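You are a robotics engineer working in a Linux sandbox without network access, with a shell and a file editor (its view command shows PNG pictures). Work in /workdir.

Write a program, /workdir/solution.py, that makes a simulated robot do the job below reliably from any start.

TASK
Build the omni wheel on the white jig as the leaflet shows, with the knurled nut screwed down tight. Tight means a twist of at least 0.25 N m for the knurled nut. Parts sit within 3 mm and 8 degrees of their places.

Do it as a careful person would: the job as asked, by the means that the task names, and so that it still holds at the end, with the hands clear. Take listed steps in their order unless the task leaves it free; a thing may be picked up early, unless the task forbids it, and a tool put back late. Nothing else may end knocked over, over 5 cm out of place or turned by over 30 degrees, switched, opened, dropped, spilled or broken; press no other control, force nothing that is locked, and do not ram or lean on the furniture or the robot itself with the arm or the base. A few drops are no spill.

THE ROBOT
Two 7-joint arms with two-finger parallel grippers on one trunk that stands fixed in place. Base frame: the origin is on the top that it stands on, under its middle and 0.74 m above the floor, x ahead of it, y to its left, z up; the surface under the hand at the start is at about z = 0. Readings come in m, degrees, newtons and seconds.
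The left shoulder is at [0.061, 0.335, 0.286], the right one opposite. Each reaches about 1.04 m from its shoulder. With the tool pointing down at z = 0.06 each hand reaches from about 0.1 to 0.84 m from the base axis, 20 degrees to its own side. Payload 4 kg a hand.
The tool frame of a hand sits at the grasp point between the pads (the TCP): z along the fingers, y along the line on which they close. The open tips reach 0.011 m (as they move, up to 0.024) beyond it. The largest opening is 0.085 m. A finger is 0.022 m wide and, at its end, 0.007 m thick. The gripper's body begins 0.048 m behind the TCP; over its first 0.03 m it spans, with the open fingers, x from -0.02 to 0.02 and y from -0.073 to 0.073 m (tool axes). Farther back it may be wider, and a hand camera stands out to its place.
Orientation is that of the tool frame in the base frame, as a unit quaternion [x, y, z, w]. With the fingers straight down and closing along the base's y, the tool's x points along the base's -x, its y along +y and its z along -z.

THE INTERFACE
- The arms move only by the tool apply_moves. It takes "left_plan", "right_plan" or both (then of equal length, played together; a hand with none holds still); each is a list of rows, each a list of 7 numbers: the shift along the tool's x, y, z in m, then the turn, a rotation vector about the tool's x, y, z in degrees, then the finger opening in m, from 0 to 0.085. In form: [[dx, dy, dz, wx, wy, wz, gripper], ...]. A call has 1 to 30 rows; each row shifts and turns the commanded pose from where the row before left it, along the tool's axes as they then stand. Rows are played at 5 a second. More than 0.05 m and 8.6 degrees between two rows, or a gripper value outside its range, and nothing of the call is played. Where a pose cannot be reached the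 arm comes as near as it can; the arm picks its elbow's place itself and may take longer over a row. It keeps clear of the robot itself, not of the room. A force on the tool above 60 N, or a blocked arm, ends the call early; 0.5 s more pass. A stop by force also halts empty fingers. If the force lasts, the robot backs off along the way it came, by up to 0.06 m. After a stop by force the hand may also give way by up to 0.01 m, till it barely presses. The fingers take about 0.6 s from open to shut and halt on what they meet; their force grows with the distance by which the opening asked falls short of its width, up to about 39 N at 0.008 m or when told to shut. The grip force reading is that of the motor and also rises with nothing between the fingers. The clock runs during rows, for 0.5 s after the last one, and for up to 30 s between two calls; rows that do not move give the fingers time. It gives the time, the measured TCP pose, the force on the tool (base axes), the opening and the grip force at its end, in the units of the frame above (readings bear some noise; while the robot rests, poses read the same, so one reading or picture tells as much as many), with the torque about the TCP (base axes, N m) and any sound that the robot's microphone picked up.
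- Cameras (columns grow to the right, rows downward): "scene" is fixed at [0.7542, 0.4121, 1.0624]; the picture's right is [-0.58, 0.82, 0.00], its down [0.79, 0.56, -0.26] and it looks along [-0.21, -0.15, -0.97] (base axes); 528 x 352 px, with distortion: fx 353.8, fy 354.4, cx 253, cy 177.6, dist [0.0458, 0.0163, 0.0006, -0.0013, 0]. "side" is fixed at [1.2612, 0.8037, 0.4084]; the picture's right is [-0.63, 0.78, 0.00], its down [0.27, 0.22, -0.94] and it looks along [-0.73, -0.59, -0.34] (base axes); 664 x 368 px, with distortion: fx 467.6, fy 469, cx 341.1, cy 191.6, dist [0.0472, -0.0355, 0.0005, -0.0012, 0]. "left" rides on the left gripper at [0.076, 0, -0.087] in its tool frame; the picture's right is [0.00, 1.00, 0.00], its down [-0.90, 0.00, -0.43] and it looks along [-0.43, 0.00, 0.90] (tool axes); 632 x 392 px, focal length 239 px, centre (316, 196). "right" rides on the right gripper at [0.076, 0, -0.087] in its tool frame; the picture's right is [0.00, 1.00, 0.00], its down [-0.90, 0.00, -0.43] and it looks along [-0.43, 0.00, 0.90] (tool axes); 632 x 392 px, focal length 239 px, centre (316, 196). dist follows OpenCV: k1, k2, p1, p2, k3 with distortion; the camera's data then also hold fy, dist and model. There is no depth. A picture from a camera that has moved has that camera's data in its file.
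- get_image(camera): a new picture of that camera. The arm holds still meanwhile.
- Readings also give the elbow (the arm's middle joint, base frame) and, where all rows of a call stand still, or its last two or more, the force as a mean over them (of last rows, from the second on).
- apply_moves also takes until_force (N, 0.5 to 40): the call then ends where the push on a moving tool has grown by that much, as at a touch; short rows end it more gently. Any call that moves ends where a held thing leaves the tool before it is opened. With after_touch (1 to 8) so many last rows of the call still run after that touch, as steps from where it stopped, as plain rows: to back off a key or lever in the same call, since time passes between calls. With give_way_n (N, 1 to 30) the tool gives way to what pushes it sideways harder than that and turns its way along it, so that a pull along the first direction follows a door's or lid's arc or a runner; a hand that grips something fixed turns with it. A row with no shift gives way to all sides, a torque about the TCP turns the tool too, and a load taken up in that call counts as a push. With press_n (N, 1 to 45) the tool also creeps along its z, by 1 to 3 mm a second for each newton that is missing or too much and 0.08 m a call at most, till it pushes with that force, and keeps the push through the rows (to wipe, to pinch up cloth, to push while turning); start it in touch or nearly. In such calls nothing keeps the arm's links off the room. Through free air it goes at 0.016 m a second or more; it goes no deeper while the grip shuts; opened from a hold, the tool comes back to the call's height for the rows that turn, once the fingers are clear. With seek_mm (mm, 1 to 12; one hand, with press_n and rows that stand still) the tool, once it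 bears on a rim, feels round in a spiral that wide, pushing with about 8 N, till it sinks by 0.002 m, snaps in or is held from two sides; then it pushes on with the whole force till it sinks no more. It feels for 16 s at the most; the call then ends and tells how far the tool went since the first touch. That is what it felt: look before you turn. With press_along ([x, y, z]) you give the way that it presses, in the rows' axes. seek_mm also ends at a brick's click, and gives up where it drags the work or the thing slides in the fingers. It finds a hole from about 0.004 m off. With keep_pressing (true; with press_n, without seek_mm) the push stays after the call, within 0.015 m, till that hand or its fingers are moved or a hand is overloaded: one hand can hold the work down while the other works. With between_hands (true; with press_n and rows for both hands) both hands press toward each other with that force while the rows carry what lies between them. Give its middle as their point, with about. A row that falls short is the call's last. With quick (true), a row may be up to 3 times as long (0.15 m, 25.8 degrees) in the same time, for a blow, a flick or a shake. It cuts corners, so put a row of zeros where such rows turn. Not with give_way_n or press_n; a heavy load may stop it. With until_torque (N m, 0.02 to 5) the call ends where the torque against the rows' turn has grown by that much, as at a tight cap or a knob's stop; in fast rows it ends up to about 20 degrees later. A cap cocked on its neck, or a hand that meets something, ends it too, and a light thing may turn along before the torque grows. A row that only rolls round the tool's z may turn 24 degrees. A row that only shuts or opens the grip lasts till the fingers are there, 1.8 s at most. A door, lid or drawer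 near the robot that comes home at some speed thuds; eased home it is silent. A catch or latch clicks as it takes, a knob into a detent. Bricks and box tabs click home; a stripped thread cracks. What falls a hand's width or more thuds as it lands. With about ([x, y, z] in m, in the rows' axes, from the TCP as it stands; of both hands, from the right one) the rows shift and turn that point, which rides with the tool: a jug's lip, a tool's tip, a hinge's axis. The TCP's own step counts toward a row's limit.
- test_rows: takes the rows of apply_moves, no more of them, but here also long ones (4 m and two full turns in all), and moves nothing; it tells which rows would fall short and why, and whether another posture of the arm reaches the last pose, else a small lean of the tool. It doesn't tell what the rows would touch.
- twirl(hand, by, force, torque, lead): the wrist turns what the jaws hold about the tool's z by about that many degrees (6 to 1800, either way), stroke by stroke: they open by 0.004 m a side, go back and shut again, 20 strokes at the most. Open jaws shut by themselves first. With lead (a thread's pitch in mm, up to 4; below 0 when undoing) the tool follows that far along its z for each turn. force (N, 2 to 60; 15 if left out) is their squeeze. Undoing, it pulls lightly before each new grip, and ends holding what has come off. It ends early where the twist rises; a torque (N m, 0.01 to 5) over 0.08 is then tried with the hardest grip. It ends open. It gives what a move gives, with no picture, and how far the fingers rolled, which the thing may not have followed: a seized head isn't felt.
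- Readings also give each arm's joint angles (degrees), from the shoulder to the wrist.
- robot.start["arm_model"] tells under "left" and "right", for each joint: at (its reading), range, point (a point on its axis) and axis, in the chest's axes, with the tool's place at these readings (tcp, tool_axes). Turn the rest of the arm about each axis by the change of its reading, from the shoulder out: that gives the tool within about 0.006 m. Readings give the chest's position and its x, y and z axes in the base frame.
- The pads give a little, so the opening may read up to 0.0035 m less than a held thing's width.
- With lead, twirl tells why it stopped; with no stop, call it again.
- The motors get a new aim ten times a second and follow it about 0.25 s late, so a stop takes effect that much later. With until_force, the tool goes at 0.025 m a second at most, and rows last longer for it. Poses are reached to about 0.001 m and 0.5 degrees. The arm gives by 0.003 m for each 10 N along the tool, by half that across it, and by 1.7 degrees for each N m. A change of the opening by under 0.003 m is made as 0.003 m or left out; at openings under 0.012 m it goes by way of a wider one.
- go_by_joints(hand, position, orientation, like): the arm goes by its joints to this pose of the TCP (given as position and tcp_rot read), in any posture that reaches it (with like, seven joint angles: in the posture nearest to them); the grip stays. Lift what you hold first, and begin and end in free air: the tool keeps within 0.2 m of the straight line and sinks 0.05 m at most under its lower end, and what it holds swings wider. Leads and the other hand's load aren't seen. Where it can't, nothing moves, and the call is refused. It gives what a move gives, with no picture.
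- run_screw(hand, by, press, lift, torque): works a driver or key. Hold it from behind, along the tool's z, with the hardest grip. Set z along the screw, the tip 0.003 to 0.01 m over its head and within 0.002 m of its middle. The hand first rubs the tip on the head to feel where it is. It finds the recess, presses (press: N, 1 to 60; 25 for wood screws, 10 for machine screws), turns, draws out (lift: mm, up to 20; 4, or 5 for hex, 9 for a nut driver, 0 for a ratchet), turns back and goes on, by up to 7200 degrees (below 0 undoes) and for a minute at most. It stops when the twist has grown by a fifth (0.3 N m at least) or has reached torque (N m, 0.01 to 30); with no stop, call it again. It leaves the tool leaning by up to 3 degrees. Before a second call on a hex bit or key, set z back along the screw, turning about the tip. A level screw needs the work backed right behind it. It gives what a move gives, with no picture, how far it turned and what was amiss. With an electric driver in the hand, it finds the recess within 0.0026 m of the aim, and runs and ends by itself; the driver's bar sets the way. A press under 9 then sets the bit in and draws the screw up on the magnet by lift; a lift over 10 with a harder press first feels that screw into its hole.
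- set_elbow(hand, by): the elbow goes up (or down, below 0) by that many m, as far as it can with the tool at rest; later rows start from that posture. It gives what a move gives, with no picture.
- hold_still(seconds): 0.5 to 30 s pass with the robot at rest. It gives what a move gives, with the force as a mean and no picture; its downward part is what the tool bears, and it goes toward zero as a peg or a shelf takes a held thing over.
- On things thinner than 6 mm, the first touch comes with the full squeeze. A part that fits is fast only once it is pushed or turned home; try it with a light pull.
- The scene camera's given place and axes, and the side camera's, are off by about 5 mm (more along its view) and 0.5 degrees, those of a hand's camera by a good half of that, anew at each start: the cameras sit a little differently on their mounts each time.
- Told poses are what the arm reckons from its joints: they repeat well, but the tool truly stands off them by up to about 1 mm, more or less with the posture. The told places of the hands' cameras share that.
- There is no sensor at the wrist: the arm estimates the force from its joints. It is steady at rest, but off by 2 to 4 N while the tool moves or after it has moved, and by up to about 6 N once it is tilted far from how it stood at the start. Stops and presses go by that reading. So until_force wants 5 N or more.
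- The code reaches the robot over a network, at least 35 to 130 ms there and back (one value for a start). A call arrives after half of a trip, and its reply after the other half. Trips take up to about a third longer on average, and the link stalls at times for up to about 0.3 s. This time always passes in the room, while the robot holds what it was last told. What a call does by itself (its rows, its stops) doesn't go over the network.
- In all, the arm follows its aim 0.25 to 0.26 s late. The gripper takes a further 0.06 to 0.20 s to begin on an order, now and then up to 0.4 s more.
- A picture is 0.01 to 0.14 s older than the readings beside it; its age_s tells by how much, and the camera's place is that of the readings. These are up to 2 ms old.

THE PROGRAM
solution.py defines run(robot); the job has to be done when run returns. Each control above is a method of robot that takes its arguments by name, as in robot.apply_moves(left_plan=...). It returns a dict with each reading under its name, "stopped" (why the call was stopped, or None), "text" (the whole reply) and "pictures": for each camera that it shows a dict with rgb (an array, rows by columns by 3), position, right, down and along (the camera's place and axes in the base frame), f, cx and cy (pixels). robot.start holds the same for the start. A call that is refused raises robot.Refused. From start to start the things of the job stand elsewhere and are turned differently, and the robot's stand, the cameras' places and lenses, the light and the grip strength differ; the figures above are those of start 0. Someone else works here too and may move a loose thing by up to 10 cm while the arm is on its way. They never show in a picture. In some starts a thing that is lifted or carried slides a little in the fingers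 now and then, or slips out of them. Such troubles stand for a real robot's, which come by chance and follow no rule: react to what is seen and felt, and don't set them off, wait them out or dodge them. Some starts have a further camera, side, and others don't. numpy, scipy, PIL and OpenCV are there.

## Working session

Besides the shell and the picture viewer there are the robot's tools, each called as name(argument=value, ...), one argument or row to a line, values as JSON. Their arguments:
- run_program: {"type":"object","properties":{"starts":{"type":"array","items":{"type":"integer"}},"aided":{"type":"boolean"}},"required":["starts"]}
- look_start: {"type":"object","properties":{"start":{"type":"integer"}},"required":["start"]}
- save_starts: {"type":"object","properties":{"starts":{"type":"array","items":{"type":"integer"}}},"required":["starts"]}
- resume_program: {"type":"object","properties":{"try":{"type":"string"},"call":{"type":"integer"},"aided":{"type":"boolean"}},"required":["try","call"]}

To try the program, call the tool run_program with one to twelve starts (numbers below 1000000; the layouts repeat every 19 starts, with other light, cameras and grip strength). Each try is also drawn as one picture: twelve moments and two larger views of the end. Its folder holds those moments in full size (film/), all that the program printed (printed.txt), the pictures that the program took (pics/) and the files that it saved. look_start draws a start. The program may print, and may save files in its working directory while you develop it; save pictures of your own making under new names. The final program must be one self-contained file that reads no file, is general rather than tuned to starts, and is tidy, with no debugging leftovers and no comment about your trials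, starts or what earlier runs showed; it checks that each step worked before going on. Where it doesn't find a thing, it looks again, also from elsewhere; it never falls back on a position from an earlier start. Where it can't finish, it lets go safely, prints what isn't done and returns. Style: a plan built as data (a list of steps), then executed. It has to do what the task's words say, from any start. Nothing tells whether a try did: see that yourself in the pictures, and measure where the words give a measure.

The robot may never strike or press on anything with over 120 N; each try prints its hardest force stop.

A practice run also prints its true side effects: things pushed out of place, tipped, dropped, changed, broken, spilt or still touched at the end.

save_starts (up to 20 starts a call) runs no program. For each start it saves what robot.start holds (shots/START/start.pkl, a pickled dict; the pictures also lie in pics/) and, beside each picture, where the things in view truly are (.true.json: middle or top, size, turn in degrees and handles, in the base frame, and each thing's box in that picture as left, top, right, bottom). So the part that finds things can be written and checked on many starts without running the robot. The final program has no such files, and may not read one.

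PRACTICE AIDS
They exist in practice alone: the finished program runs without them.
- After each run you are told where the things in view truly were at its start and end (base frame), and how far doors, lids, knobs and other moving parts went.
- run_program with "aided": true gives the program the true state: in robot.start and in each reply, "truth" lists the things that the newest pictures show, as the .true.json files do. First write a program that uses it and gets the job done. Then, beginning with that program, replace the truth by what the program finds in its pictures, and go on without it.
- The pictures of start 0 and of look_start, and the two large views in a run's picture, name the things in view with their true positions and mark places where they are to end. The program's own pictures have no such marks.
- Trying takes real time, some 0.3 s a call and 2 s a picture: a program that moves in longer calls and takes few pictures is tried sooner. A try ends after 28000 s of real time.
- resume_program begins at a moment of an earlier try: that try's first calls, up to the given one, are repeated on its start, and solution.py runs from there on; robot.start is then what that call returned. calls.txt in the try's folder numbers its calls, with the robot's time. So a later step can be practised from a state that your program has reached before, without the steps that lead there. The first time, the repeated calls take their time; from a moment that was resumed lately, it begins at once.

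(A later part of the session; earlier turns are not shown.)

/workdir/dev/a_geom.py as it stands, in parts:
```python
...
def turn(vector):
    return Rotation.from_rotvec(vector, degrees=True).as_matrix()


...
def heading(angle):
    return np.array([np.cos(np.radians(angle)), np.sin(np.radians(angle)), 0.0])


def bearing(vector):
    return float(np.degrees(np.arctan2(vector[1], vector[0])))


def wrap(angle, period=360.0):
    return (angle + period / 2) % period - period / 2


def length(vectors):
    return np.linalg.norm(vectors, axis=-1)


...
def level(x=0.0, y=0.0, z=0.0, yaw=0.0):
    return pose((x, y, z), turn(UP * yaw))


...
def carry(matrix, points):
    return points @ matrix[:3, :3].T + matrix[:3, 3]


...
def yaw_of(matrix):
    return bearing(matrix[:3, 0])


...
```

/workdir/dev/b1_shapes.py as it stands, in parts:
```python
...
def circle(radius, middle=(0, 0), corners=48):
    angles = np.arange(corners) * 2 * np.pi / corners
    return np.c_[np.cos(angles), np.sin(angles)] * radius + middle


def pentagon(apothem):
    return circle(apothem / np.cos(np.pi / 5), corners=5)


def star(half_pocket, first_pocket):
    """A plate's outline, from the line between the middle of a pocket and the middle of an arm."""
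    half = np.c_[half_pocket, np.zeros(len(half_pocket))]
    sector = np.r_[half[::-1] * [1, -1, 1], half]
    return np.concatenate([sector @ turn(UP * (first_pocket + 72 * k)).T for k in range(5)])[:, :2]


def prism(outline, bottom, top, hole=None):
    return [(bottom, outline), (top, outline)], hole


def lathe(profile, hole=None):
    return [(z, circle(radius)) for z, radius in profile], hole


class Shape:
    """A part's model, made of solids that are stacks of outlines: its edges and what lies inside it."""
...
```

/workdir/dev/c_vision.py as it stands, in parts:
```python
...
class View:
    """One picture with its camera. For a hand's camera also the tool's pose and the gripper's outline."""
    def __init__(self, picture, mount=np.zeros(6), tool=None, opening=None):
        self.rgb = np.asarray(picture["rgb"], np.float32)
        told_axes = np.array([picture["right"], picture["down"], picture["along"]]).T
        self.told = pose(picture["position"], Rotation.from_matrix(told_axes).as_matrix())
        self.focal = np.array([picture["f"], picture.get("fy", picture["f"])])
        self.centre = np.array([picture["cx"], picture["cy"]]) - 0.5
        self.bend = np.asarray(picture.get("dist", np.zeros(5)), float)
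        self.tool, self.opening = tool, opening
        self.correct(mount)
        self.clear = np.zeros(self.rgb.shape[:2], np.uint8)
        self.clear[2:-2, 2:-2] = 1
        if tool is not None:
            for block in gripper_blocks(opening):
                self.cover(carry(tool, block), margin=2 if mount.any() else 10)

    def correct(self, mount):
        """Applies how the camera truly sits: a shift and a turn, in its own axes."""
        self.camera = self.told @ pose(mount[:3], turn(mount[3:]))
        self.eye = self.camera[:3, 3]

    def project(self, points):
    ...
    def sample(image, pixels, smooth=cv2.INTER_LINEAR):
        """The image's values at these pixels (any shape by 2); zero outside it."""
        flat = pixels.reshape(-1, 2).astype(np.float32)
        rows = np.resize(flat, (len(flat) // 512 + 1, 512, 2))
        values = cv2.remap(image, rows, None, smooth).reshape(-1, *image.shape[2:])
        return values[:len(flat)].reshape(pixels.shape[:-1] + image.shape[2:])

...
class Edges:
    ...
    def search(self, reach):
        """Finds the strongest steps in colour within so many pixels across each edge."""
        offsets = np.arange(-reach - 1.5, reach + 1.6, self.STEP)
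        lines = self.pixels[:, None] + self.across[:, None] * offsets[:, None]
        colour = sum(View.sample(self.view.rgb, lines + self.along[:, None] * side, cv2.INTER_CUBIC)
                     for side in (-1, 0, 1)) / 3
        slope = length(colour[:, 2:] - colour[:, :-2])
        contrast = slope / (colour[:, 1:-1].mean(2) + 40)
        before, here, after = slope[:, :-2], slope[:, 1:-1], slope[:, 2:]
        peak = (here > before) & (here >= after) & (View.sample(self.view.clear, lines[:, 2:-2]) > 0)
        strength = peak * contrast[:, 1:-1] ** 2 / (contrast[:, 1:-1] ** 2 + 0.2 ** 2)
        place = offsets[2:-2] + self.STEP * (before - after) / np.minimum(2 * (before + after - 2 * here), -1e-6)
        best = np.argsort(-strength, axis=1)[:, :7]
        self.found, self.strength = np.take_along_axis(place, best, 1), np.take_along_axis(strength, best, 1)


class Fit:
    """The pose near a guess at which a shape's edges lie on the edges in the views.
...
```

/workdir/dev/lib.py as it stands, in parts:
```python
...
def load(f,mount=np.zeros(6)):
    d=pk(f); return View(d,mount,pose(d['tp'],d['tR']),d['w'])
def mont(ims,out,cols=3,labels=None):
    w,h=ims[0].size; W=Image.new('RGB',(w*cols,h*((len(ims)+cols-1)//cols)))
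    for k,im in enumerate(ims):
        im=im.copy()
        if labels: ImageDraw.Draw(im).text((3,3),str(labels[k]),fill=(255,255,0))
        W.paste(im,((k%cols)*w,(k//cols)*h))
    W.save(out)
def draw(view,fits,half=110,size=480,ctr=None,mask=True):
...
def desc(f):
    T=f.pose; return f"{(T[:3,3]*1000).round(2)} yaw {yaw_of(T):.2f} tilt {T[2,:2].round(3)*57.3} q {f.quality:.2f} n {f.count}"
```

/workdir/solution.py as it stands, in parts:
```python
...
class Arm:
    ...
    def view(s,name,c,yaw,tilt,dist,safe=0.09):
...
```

```bash
cd /workdir; cat > dev/ba.py <<'E'
import sys; sys.path.insert(0,'dev')
from lib import *
import scipy.sparse as sp
G=[('jig','jig',level(0.5057,0.202,0,180)),('hub','hub',level(0.492,0.316,0,-148)),('mid','middle',level(0.469,0.089,0,163)),('cov','cover',level(0.720,0.246,0,-145))]
def facekey(kind,p,n):
    p=p*1000
    if kind=='roller':
        r=np.hypot(p[0],p[2]); nr=(n[0]*p[0]+n[2]*p[2])/r
        if abs(n[1])>0.9: return (kind,'end',round(abs(p[1]),1))
        return (kind,'r',round(r/1.0))
    if abs(n[2])>0.9: return (kind,'z',round(p[2],1),int(np.sign(n[2])))
    r=np.hypot(p[0],p[1]); nr=(n[0]*p[0]+n[1]*p[1])/r
    if kind in('washer','nut') or (kind=='jig' and (r>40 or 21<r<23)) or (kind=='hub' and r<7): return (kind,'r',round(r))
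    if kind=='jig' and r>30: return (kind,'screw')
    d=n[0]*p[0]+n[1]*p[1]; a=wrap(bearing(n),72)
    return (kind,'f',round(abs(a)),round(d,1))
def ba(groups,c,gamma=1.0,faces=True,rounds=3,verbose=True,freef=False,zprior=0.3):
    Vs=[];poses=[]
    for files,kind,g in groups:
        V=[load(f,c) for f in files]
        for v in V:
            if gamma!=1: v.rgb=(255*(v.rgb/255)**gamma*(128/255)**(1-gamma)).astype(np.float32)
        Vs.append(V); poses.append(Fit(V,SHAPES[kind],g,[3,3,1,0.01,0.01,4]).pose)
    keys={}; obs=[]
    for gi,((files,kind,g),V) in enumerate(zip(groups,Vs)):
        S=SHAPES[kind]; idx={tuple(p):i for i,p in enumerate(S.points)}
        for v in V:
            f=Fit([v],S,poses[gi],[.7,.7,.7,0.3,0.3,.5]); e=f.edges[0]; ok=f.weight>0.25
            ii=np.array([idx[tuple(p)] for p in e.local[ok]])
            D=np.zeros((len(ii),2,3)); K=np.zeros((len(ii),2),int)
            for j,i in enumerate(ii):
                a,b=S.face_a[i],S.face_b[i]
                K[j]=[keys.setdefault(facekey(kind,S.points[i],n),len(keys)) for n in (a,b)]
                D[j]=np.linalg.pinv(np.array([a,b]),rcond=0.2).T
            obs.append((gi,v,e.local[ok],(e.pixels+e.across*f.target[:,None])[ok],e.across[ok],np.sqrt(f.weight[ok]),D,K))
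    nk=len(keys); ng=len(groups)
    def res(x,parts=False):
        m=x[:6]*[MM,MM,MM,1,1,1]; P=x[7:7+4*ng].reshape(-1,4); o=x[7+4*ng:]; out=[]
        for gi,v,L,T,A,w,D,K in obs:
            v.correct(m); f0=v.focal.copy(); v.focal=f0*(1+x[6]/100)
            W=level(*P[gi,:3]*MM,P[gi,3])
            out.append(((v.project(carry(W,L+(D*o[K][...,None]).sum(1)*MM))-T)*A).sum(1)*w); v.focal=f0
        if parts: return out
        zs=np.array([g[2][2,3]*1000 for g in groups])
        return np.r_[np.concatenate(out),x[:3]/3,x[3:6]/0.3,x[6]*(1 if freef else 1e3),(P[:,2]-zs)/zprior,o*(1.0 if faces else 1e3)]
    x0=np.r_[c[:3]*1000,c[3:],0,np.concatenate([[*p[:3,3]*1000,yaw_of(p)] for p in poses]),np.zeros(nk)]
    r=least_squares(res,x0,loss='soft_l1',f_scale=0.3,x_scale='jac',max_nfev=12); x=r.x
    pr=res(x,True)
    print('gamma',gamma,'rms',np.sqrt((np.concatenate(pr)**2).mean()).round(3),'mount',x[:7].round(2)); print(x[7:7+4*ng].reshape(-1,4).round(2).tolist())
    if verbose:
        print([round(float(np.sqrt((p**2).mean())),2) for p in pr])
        cnt=np.bincount(np.concatenate([o[7].ravel() for o in obs]),minlength=nk)
        print('; '.join(f"{' '.join(map(str,k))}: {x[7+4*ng+i]:+.2f} ({cnt[i]})" for k,i in sorted(keys.items(),key=lambda t:str(t[0])) if cnt[i]>25))
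    return x
if __name__=='__main__':
    c=np.load('dev/c6.npy')[:6]; c[3:]=np.degrees(c[3:])
    groups=[(sorted(glob.glob(f'runs/004_start6/{n}*.pkl')),k,g) for n,k,g in G]
    for gm in (1.0,2.2): ba(groups,c,gm)
    ba(groups,c,1.0,freef=True,verbose=False)
E
time python3 dev/ba.py
```

```text
gamma 1.0 rms 0.311 mount [-0.32  0.37  5.59  0.23 -0.29  0.2  -0.  ]
[[505.66, 201.92, -0.0, -180.17], [489.87, 318.25, -0.82, -150.99], [471.42, 87.52, -0.08, 165.6], [721.99, 248.17, 0.16, -148.45]]
[0.23, 0.26, 0.17, 0.22, 0.24, 0.24, 0.26, 0.2, 0.28, 0.27, 0.4, 0.4, 0.32, 0.27, 0.31, 0.33, 0.43, 0.33, 0.33, 0.26, 0.27, 0.26, 0.33, 0.23, 0.32, 0.28, 0.42]
cover f 0 -13.1: -0.16 (436); cover f 0 59.7: -0.24 (231); cover f 10 60.2: -0.24 (136); cover f 18 -17.3: -0.21 (1009); cover f 22 4.8: -0.15 (613); cover f 28 58.0: -0.36 (278); cover f 36 22.5: -0.04 (295); cover z 0.0 -1: -0.32 (552); cover z 8.0 1: -0.34 (1874); hub f 0 22.5: +0.13 (324); hub f 0 46.8: -0.07 (314); hub f 14 4.8: -0.01 (741); hub f 18 -17.3: -0.17 (1132); hub f 18 -24.0: -0.02 (489); hub f 26 60.2: -0.10 (219); hub f 36 -52.8: +0.27 (561); hub f 36 12.4: +0.01 (513); hub f 36 59.7: -0.09 (301); hub f 8 58.0: -0.20 (399); hub r 5: -0.06 (265); hub r 6: -0.23 (510); hub z 0.0 -1: -0.97 (257); hub z 11.3 -1: -0.13 (54); hub z 11.3 1: +0.29 (2585); hub z 42.3 1: +0.09 (267); hub z 62.5 1: +0.00 (265); jig f 36 7.2: +0.04 (505); jig r 22: -0.09 (410); jig r 45: +0.10 (2010); jig screw: +0.34 (802); jig z 0.0 -1: -0.91 (210); jig z 20.0 -1: +0.53 (110); jig z 20.0 1: -0.01 (297); jig z 29.0 1: -0.22 (259); jig z 5.9 -1: -0.16 (229); jig z 6.0 -1: -0.44 (61); jig z 6.0 1: -0.89 (1704); jig z 6.5 1: -0.33 (425); middle f 0 -13.1: -0.02 (642); middle f 0 -52.8: +0.29 (802); middle f 0 22.5: +0.08 (27); middle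 f 0 59.7: -0.24 (358); middle f 10 60.2: -0.23 (254); middle f 14 4.8: +0.02 (641); middle f 18 -17.3: -0.02 (2573); middle f 18 -24.0: +0.12 (509); middle f 22 4.8: -0.03 (990); middle f 26 60.2: -0.16 (138); middle f 28 58.0: -0.33 (537); middle f 36 22.5: +0.03 (356); middle f 36 46.8: -0.08 (426); middle f 36 59.7: -0.18 (188); middle f 8 58.0: -0.20 (127); middle z 0.0 -1: -0.18 (297); middle z 11.0 -1: +0.55 (559); middle z 11.0 1: -1.13 (1340); middle z 25.0 1: -0.23 (3284)
gamma 2.2 rms 0.343 mount [-0.37  0.44  5.32  0.25 -0.27  0.13  0.  ]
[[505.65, 201.92, -0.04, -180.01], [489.87, 318.24, -0.6, -150.91], [471.38, 87.52, -0.18, 165.68], [721.99, 248.2, -0.01, -148.37]]
[0.27, 0.31, 0.22, 0.38, 0.25, 0.3, 0.36, 0.23, 0.33, 0.29, 0.45, 0.42, 0.35, 0.3, 0.34, 0.3, 0.49, 0.34, 0.31, 0.25, 0.27, 0.25, 0.39, 0.35, 0.41, 0.26, 0.53]
cover f 0 -13.1: -0.24 (348); cover f 0 59.7: -0.26 (249); cover f 10 60.2: -0.25 (153); cover f 18 -17.3: -0.26 (1013); cover f 22 4.8: -0.27 (583); cover f 28 58.0: -0.28 (351); cover f 36 22.5: -0.14 (305); cover z 0.0 -1: -0.15 (545); cover z 8.0 1: +0.05 (1827); hub f 0 22.5: -0.01 (327); hub f 0 46.8: -0.09 (387); hub f 14 4.8: -0.20 (770); hub f 18 -17.3: -0.22 (1257); hub f 18 -24.0: -0.13 (519); hub f 26 60.2: -0.15 (220); hub f 36 -52.8: +0.09 (576); hub f 36 12.4: -0.03 (593); hub f 36 59.7: -0.15 (302); hub f 8 58.0: -0.22 (464); hub r 5: -0.05 (277); hub r 6: -0.19 (577); hub z 0.0 -1: -0.18 (384); hub z 11.3 -1: -0.04 (56); hub z 11.3 1: +0.17 (2638); hub z 42.3 1: +0.02 (289); hub z 62.5 1: +0.05 (277); jig f 36 7.2: +0.01 (570); jig r 22: -0.15 (746); jig r 45: -0.02 (2002); jig screw: +0.49 (682); jig z 0.0 -1: -0.38 (207); jig z 20.0 -1: +0.71 (114); jig z 20.0 1: +0.04 (482); jig z 29.0 1: -0.14 (258); jig z 5.9 -1: -0.17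 (208); jig z 6.0 -1: -0.20 (154); jig z 6.0 1: -0.77 (1699); jig z 6.5 1: -0.30 (338); middle f 0 -13.1: -0.19 (628); middle f 0 -52.8: +0.10 (756); middle f 0 59.7: -0.11 (368); middle f 10 60.2: -0.09 (258); middle f 14 4.8: -0.10 (615); middle f 18 -17.3: -0.17 (2566); middle f 18 -24.0: -0.02 (514); middle f 22 4.8: -0.16 (975); middle f 26 60.2: -0.07 (196); middle f 28 58.0: -0.18 (702); middle f 36 22.5: -0.03 (433); middle f 36 46.8: -0.06 (502); middle f 36 59.7: -0.07 (314); middle f 8 58.0: -0.14 (181); middle z 0.0 -1: +0.39 (327); middle z 11.0 -1: +0.73 (499); middle z 11.0 1: -1.02 (1506); middle z 25.0 1: +0.07 (3420)
gamma 1.0 rms 0.311 mount [-0.32  0.37  5.83  0.23 -0.29  0.2  -0.16]
[[505.66, 201.92, -0.02, -180.17], [489.87, 318.25, -0.83, -150.99], [471.42, 87.52, -0.08, 165.6], [721.99, 248.17, -0.0, -148.45]]
real	0m24.812s
user	0m33.937s
sys	0m0.997s
```

```bash
cd /workdir; cat > dev/b2_parts.py <<'E'
POCKET = [(22.45, 8.7), (36.4, 17.5), (56.0, 17.5), (55.15, 24.05), (53.05, 28.25)]
SEATED_POCKET = POCKET[:2] + [(46.7, 17.5), (46.7, 24.05), (52.7, 24.05), (52.7, 17.5)] + POCKET[2:]
BARREL = [(z, 12.0 - 2.7 * (z / 16.5) ** 2) for z in np.linspace(-16.5, 16.5, 13)]
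SCREWS = [prism(circle(3.1, 35.4 * heading(72 * k)[:2], 12), 5.2, 6) for k in range(5)]

SHAPES = {
    "jig": Shape([lathe([(0, 45.3), (5.2, 45.3)]), lathe([(5.2, 21.9), (20, 21.9)]), prism(pentagon(7.2), 20, 29)]
                 + SCREWS),
    "hub": Shape([prism(star(SEATED_POCKET, 0), 0, 11.2), prism(pentagon(12.4), 11.2, 42.1),
                  lathe([(42.1, 5.8), (61.3, 5.8), (62.3, 5)])]),
    "middle": Shape([prism(star(POCKET, 0), 0, 10, pentagon(13.3)),
                     prism(star(SEATED_POCKET, 36), 10, 25, pentagon(13.3))]),
    "cover": Shape([prism(star(POCKET, 36), 0, 8, pentagon(13.3))]),
    "washer": Shape([lathe([(0, 21), (8, 21)], circle(6.5, corners=24))]),
    "nut": Shape([lathe([(0, 18.5), (14, 18.5)], circle(6.3, corners=24))]),
    "roller": Shape([lathe(BARREL), lathe([(-23.5, 2.5), (23.5, 2.5)])], axes=turn([90, 0, 0])),
}


E
python3 - <<'E'
import re
s=open('/workdir/dev/c_vision.py').read()
s=s.replace('''        self.rgb = np.asarray(picture["rgb"], np.float32)
''','''        self.rgb = np.asarray(picture["rgb"], np.float32)
        self.light = (self.rgb / 255) ** 2.2
''')
s=s.replace('''        colour = sum(View.sample(self.view.rgb, lines + self.along[:, None] * side, cv2.INTER_CUBIC)
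                     for side in (-1, 0, 1)) / 3
        slope = length(colour[:, 2:] - colour[:, :-2])
        contrast = slope / (colour[:, 1:-1].mean(2) + 40)
''','''        colour = sum(View.sample(self.view.light, lines + self.along[:, None] * side, cv2.INTER_CUBIC)
                     for side in (-1, 0, 1)) / 3
        slope = length(colour[:, 2:] - colour[:, :-2])
        contrast = slope / (colour[:, 1:-1].mean(2) + 0.04)
''').replace('+ 0.2 ** 2)','+ 0.35 ** 2)')
open('/workdir/dev/c_vision.py','w').write(s)
E
cat > dev/t3.py <<'E'
from ba import *
c=np.array([-0.37e-3,0.44e-3,5.32e-3,0.25,-0.27,0.13])
groups=[(sorted(glob.glob(f'runs/004_start6/{n}*.pkl')),k,g) for n,k,g in G]
x=ba(groups,c,1.0); c=x[:6]*[MM,MM,MM,1,1,1]; np.save('dev/c6b.npy',c)
ba(groups[:1],c,1.0,faces=False,verbose=False)
ims=[]
for name,kind,g in [('wash','washer',level(0.872,0.147,0,0)),('nut','nut',level(0.954,0.076,0,0)),('tray','roller',level(0.365,0.175,0.018,0)),('tray','roller',level(0.365,0.259,0.018,0))]:
    V=[load(f,c) for f in sorted(glob.glob(f'runs/004_start6/{name}*.pkl'))]
    for v in V:
        f=Fit([v],SHAPES[kind],g,[3,3,1.5,0.2,0.2,4]); print(kind,desc(f)); ims.append(draw(v,f,half=50,size=380))
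mont(ims,'t0.png',5)
E
time python3 dev/t3.py
```

```text
gamma 1.0 rms 0.311 mount [-0.33  0.44  5.67  0.25 -0.29  0.16  0.  ]
[[505.66, 201.91, 0.06, 179.86], [489.87, 318.25, -0.57, -150.95], [471.38, 87.52, -0.08, 165.66], [721.95, 248.18, -0.01, -148.43]]
[0.24, 0.27, 0.21, 0.22, 0.24, 0.26, 0.3, 0.21, 0.3, 0.27, 0.42, 0.41, 0.31, 0.28, 0.34, 0.29, 0.48, 0.3, 0.28, 0.23, 0.24, 0.23, 0.37, 0.26, 0.34, 0.28, 0.4]
cover f 0 -13.3: -0.07 (452); cover f 0 59.5: -0.23 (243); cover f 18 -17.5: -0.09 (1172); cover f 22 4.6: -0.09 (669); cover f 29 57.8: -0.21 (347); cover f 36 22.4: -0.12 (219); cover f 36 22.5: -0.15 (83); cover f 9 60.1: -0.22 (144); cover z 0.0 -1: -0.01 (567); cover z 8.0 1: -0.02 (2118); hub f 0 22.4: -0.02 (193); hub f 0 22.5: +0.01 (131); hub f 0 46.7: -0.09 (344); hub f 14 4.6: -0.00 (797); hub f 18 -17.5: -0.11 (1308); hub f 18 -24.0: -0.04 (356); hub f 18 -24.1: -0.05 (157); hub f 27 60.1: -0.16 (219); hub f 36 -52.7: +0.12 (629); hub f 36 12.4: -0.05 (547); hub f 36 59.5: -0.14 (300); hub f 7 57.8: -0.21 (449); hub r 5: -0.02 (277); hub r 6: -0.05 (582); hub z 0.0 -1: -0.54 (340); hub z 11.2 -1: -0.16 (54); hub z 11.2 1: +0.26 (2625); hub z 42.1 -1: -1.02 (40); hub z 42.1 1: +0.16 (279); hub z 62.3 1: +0.13 (273); jig f 36 7.2: +0.00 (519); jig r 22: -0.08 (578); jig r 45: -0.10 (1973); jig screw: +0.22 (957); jig z 0.0 -1: -0.77 (213); jig z 20.0 -1: +0.70 (102); jig z 20.0 1: +0.10 (364); jig z 29.0 1: +0.13 (271); jig z 5.2 -1: -0.89 (374); jig z 5.2 1: -0.08 (1694); jig z 6.0 1: +0.22 (531); middle f 0 -13.3: -0.03 (609); middle f 0 -52.7: +0.18 (634); middle f 0 59.5: -0.13 (352); middle f 14 4.6: +0.09 (671); middle f 18 -17.5: -0.02 (2593); middle f 18 -24.0: +0.05 (270); middle f 18 -24.1: +0.11 (225); middle f 22 4.6: +0.00 (984); middle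 f 27 60.1: -0.08 (235); middle f 29 57.8: -0.19 (718); middle f 36 22.4: -0.01 (264); middle f 36 22.5: -0.07 (156); middle f 36 46.7: -0.09 (450); middle f 36 59.5: -0.05 (374); middle f 7 57.8: -0.14 (239); middle f 9 60.1: -0.13 (258); middle z 0.0 -1: +0.32 (305); middle z 10.0 -1: +0.18 (470); middle z 10.0 1: -0.25 (1821); middle z 25.0 1: +0.00 (3476)
gamma 1.0 rms 0.283 mount [-0.6   0.46  5.39  0.28 -0.19 -0.09 -0.  ]
[[505.69, 201.93, -0.09, 180.13]]
washer [874.05 147.16  -2.94] yaw -0.70 tilt [ 0.0573 -0.    ] q 0.75 n 179
washer [874.98 146.74  -2.45] yaw -0.52 tilt [ 0.0573 -0.    ] q 0.71 n 185
nut [954.69  75.39  -0.62] yaw -0.01 tilt [-0. -0.] q 0.49 n 194
nut [955.1   75.23  -1.  ] yaw -0.18 tilt [-0.0573  0.    ] q 0.57 n 187
roller [364.98 174.45  16.24] yaw -1.74 tilt [0. 0.] q 0.50 n 197
roller [364.98 172.92  16.46] yaw -1.14 tilt [0.     0.0573] q 0.56 n 177
roller [366.75 177.62  21.26] yaw -2.57 tilt [-0.     -0.0573] q 0.42 n 199
roller [365.21 258.25  16.32] yaw 0.26 tilt [-0.     -0.0573] q 0.63 n 197
roller [365.26 256.98  15.79] yaw -1.85 tilt [0.     0.0573] q 0.52 n 193
roller [363.4  258.99  16.5 ] yaw 1.60 tilt [-0. -0.] q 0.36 n 198
real	0m7.570s
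user	0m11.895s
sys	0m0.407s
```

View /workdir/t0.png

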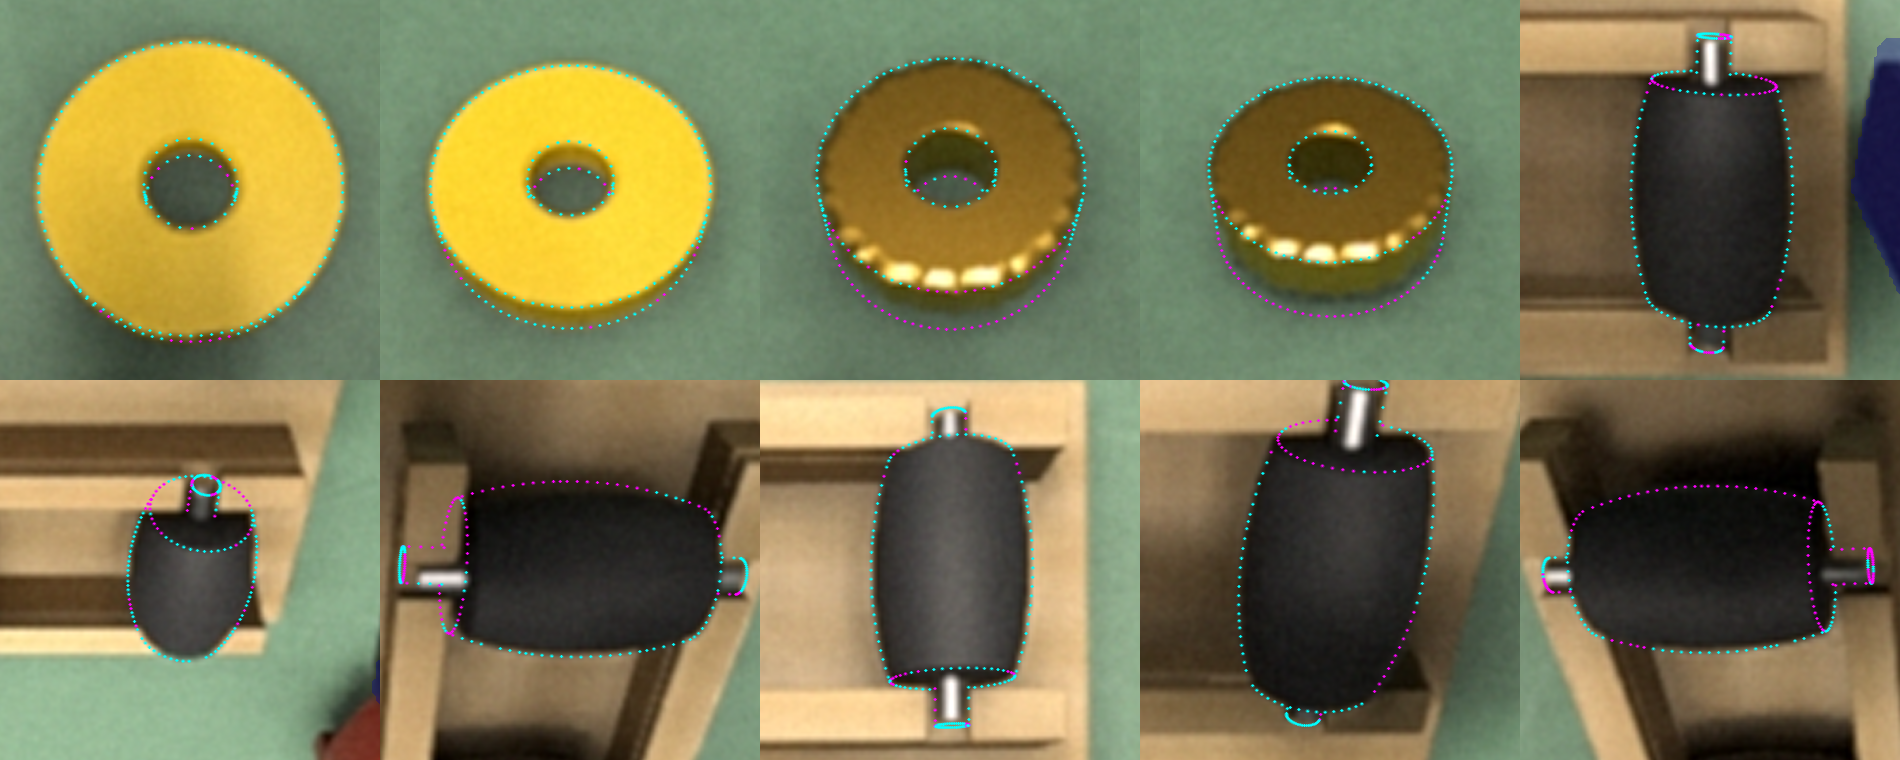

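```bash
cd /workdir; cat > dev/t4.py <<'E'
import sys; sys.path.insert(0,'dev')
from lib import *
L=[]
for f in glob.glob('shots/*/pics/000_*.true.json'):
    for t in json.load(open(f))['things']:
        if t['name'] in('knurled nut','thrust washer') and 'side' in f:
            b=t['box']; L.append((t['name'],b[2]-b[0],f,b))
ims=[]
for n in ('knurled nut','thrust washer'):
    for _,w,f,b in sorted([l for l in L if l[0]==n],key=lambda l:-l[1])[:4]:
        im=Image.open(f.replace('.true.json','.png')); cx,cy=(b[0]+b[2])/2,(b[1]+b[3])/2
        ims.append(im.crop((int(cx-25),int(cy-25),int(cx+25),int(cy+25))).resize((400,400),Image.BICUBIC))
mont(ims,'t0.png',4)
E
python3 dev/t4.py
```

```text
(no output)
```

View /workdir/t0.png

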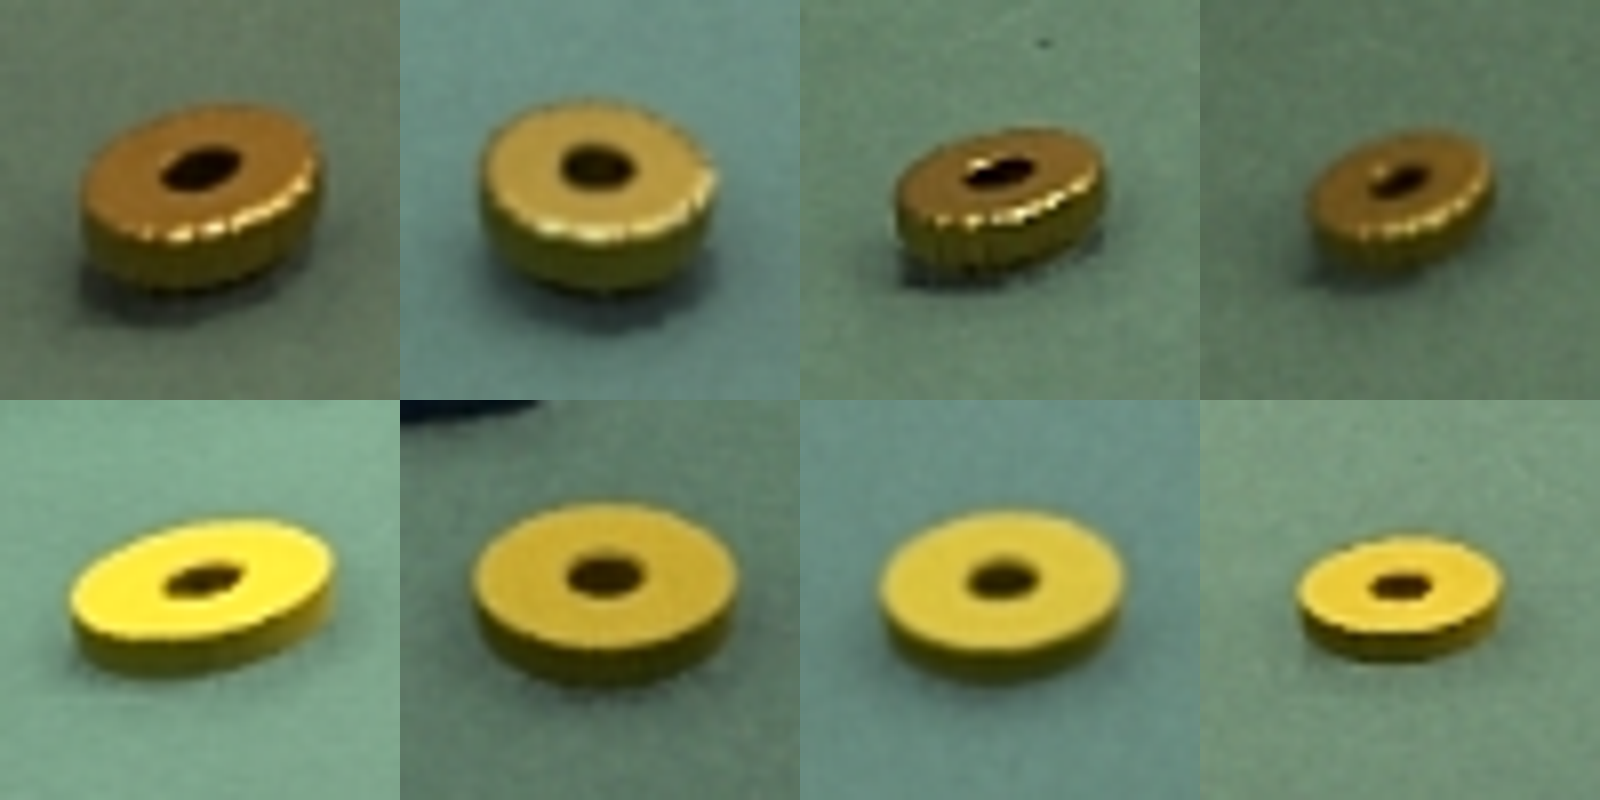

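```bash
cd /workdir; cat > dev/t5.py <<'E'
from ba import *
c=np.load('dev/c6b.npy')
V=[load(f,c) for f in sorted(glob.glob(f'runs/004_start6/wash*.pkl'))]
for r in (20,20.3,20.6,21):
  for h in (6,7,8):
    S=Shape([lathe([(0,r),(h,r)],circle(6.5,corners=24))]); f=Fit(V,S,level(0.873,0.147,0,0),[2,2,2,.01,.01,.01]); print('washer',r,h,desc(f))
V=[load(f,c) for f in sorted(glob.glob(f'runs/004_start6/nut*.pkl'))]
for r in (18,18.3,18.6):
  for h in (3,4,5):
    S=Shape([lathe([(h,r),(14,r)],circle(6.3,corners=24))]); f=Fit(V,S,level(0.954,0.076,0,0),[2,2,2,.01,.01,.01]); print('nut',r,h,desc(f))
# rollers
ims=[]
for r in ('r0','r1'):
  for s in ('above','held','over','down','done'):
    v=load(f'runs/005_start6/{r}_{s}.pkl',c); print(r,s,v.tool[:3,3].round(4),round(yaw_of(v.tool)),v.opening)
    im=Image.fromarray(v.rgb.astype(np.uint8)).crop((156,100,476,392)); ims.append(im.resize((400,365)))
mont(ims,'t0.png',5)
E
python3 dev/t5.py
```

```text
washer 20 6 [872.53 147.38   4.13] yaw -0.00 tilt [ 0. -0.] q 0.66 n 359
washer 20 7 [872.49 147.37   3.16] yaw -0.00 tilt [ 0. -0.] q 0.67 n 359
washer 20 8 [872.51 147.36   2.23] yaw -0.00 tilt [ 0. -0.] q 0.67 n 365
washer 20.3 6 [872.95 147.26   2.91] yaw -0.00 tilt [ 0. -0.] q 0.72 n 359
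washer 20.3 7 [872.94 147.26   1.98] yaw -0.00 tilt [ 0. -0.] q 0.73 n 359
washer 20.3 8 [872.98 147.25   1.01] yaw -0.00 tilt [ 0. -0.] q 0.71 n 365
washer 20.6 6 [873.46 147.16   1.65] yaw -0.00 tilt [-0.  0.] q 0.71 n 357
washer 20.6 7 [873.49 147.15   0.76] yaw -0.00 tilt [ 0. -0.] q 0.71 n 357
washer 20.6 8 [873.53 147.14  -0.25] yaw -0.00 tilt [ 0. -0.] q 0.68 n 363
washer 21 6 [874.21 147.02   0.29] yaw -0.00 tilt [-0. -0.] q 0.62 n 358
washer 21 7 [874.32 146.98  -0.65] yaw -0.00 tilt [-0. -0.] q 0.61 n 358
washer 21 8 [874.36 146.97  -1.7 ] yaw -0.00 tilt [-0. -0.] q 0.59 n 364
nut 18 3 [953.23  75.79   1.46] yaw -0.00 tilt [-0. -0.] q 0.53 n 241
nut 18 4 [953.53  75.7    1.14] yaw -0.00 tilt [ 0. -0.] q 0.52 n 237
nut 18 5 [953.5   75.71   1.21] yaw -0.00 tilt [ 0. -0.] q 0.53 n 240
nut 18.3 3 [954.    75.56   0.33] yaw 0.00 tilt [-0.  0.] q 0.55 n 241
nut 18.3 4 [954.15  75.53   0.18] yaw 0.00 tilt [-0. -0.] q 0.54 n 237
nut 18.3 5 [954.17  75.52   0.19] yaw 0.00 tilt [-0. -0.] q 0.55 n 240
nut 18.6 3 [955.38  75.16  -1.48] yaw 0.00 tilt [-0.  0.] q 0.55 n 376
nut 18.6 4 [955.34  75.18  -1.45] yaw 0.00 tilt [-0.  0.] q 0.54 n 373
nut 18.6 5 [955.19  75.22  -1.27] yaw 0.00 tilt [-0.  0.] q 0.54 n 375
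r0 above [0.3656 0.2588 0.0699] -90 0.0364
r0 held [0.3646 0.2586 0.1199] -90 0.0232
r0 over [0.4559 0.2026 0.0683] -90 0.0232
r0 down [0.4561 0.2024 0.0456] -90 0.0232
r0 done [0.4565 0.2023 0.1101] -90 0.03
r1 above [0.3116 0.2587 0.0702] -90 0.036
r1 held [0.3119 0.2581 0.1203] -90 0.0232
r1 over [0.4906 0.2491 0.0678] 18 0.0232
r1 down [0.4905 0.2498 0.0459] 18 0.0232
r1 done [0.4907 0.2494 0.1108] 18 0.03
```

View /workdir/t0.png

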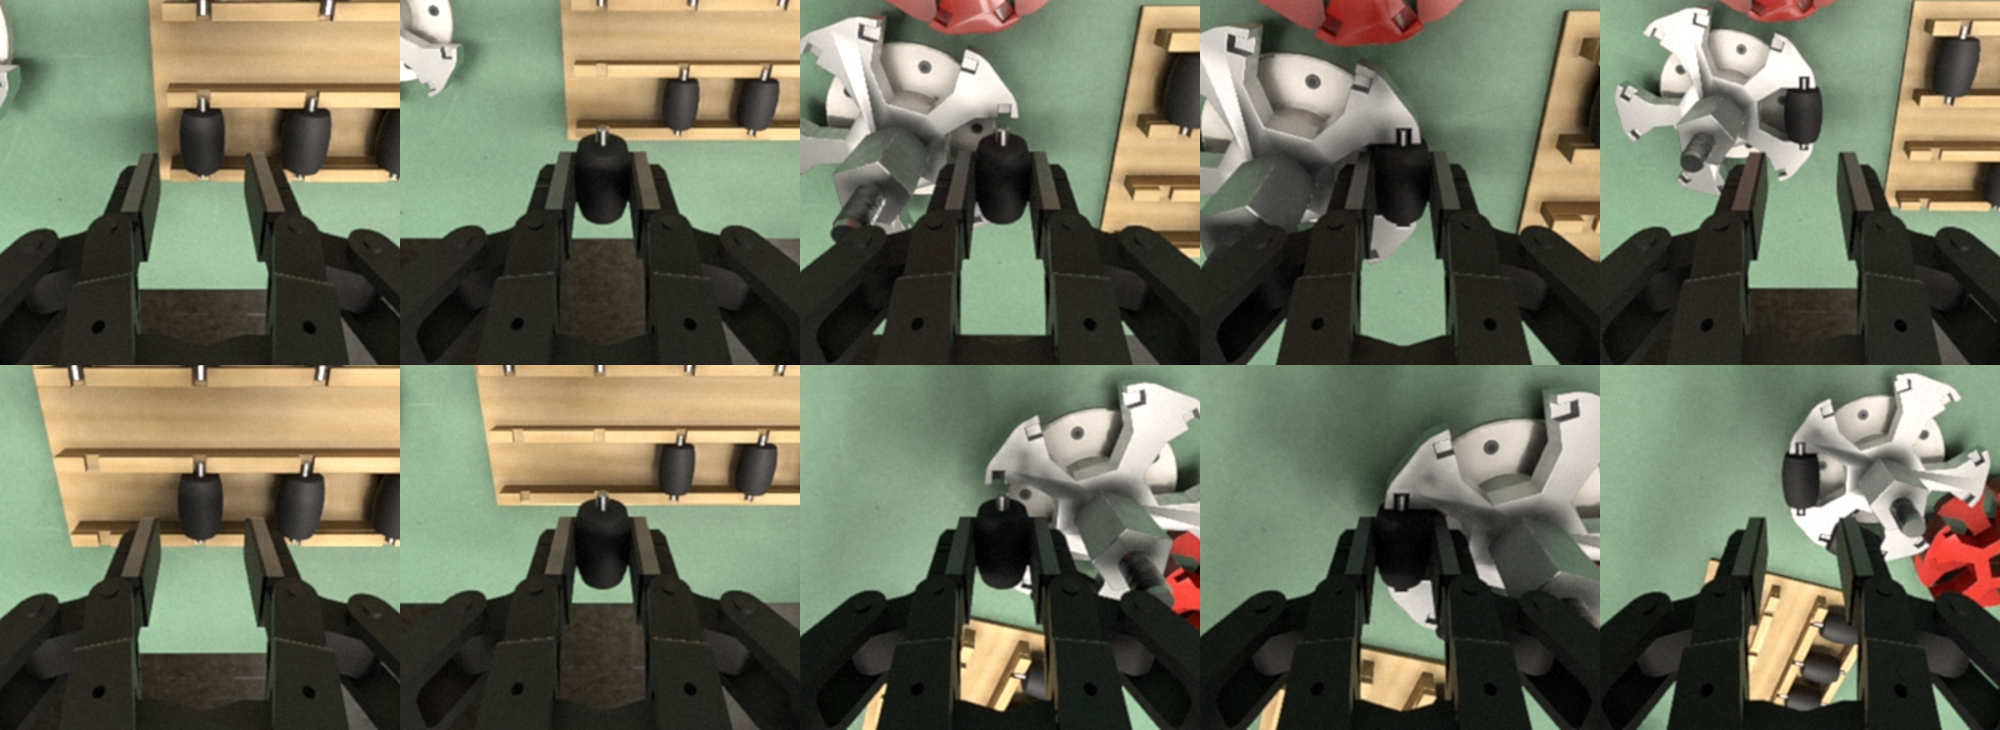

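```bash
cd /workdir; cat > dev/t6.py <<'E'
from ba import *
c=np.load('dev/c6b.npy')
R4='runs/004_start6/';R5='runs/005_start6/'
sets=[([R4+'tray1.pkl',R4+'tray2.pkl',R5+'r0_above.pkl'],level(0.365,0.259,0.018,0)),
([R4+'tray1.pkl',R4+'tray2.pkl',R5+'r0_above.pkl',R5+'r1_above.pkl'],level(0.312,0.259,0.018,0)),
([R4+'tray1.pkl',R4+'tray2.pkl',R5+'r0_above.pkl',R5+'r1_above.pkl'],level(0.312,0.175,0.018,0)),
([R5+'r0_done.pkl'],level(0.456,0.2022,0.0283,0)),([R5+'r1_done.pkl'],level(0.4905,0.2495,0.0283,108))]
VV=[[load(f,c) for f in fs] for fs,g in sets]
def ev(r0,r1,hl,pl,pr,show=False):
    B=[(z,r0-(r0-r1)*(z/hl)**2) for z in np.linspace(-hl,hl,13)]
    S=Shape([lathe(B),lathe([(-pl,pr),(pl,pr)])],axes=turn([90,0,0]))
    F=[Fit(V,S,g,[1,1,1 if len(V)>1 else 0.2,.3,.01,1.5]) for V,(fs,g) in zip(VV,sets)]
    if show:
        for f in F: print(desc(f))
        mont([draw(v,f,half=45,size=380) for V,f in zip(VV,F) for v in (V[:1]+V[2:3])],'t0.png',4)
    return np.mean([f.quality for f in F])
p=[11.8,9.3,16.5,23.3,2.5]; best=ev(*p); print(best)
for it in range(2):
  for k in range(5):
    for s in (-1,1):
        while True:
            q=list(p); q[k]+=s*0.15; e=ev(*q)
            if e>best: best,p=e,q
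            else: break
  print(np.round(p,2),best)
ev(*p,show=True)
E
time python3 dev/t6.py
```

```text
0.5072338506905629
[11.65  9.3  16.35 23.3   3.1 ] 0.5262403573195789
[11.8   9.45 16.2  22.85  3.1 ] 0.545278822422062
[364.91 257.92  17.51] yaw -0.31 tilt [ 0. -0.] q 0.48 n 583
[312.62 258.25  17.59] yaw 0.39 tilt [0.     0.0573] q 0.46 n 774
[312.45 175.5   17.97] yaw -0.31 tilt [ 0.     -0.0573] q 0.47 n 646
[455.81 202.18  28.26] yaw -0.45 tilt [-0.      0.0573] q 0.65 n 196
[489.84 249.8   28.31] yaw 107.98 tilt [-0.0573  0.    ] q 0.66 n 196
real	0m10.151s
user	0m17.417s
sys	0m0.787s
```

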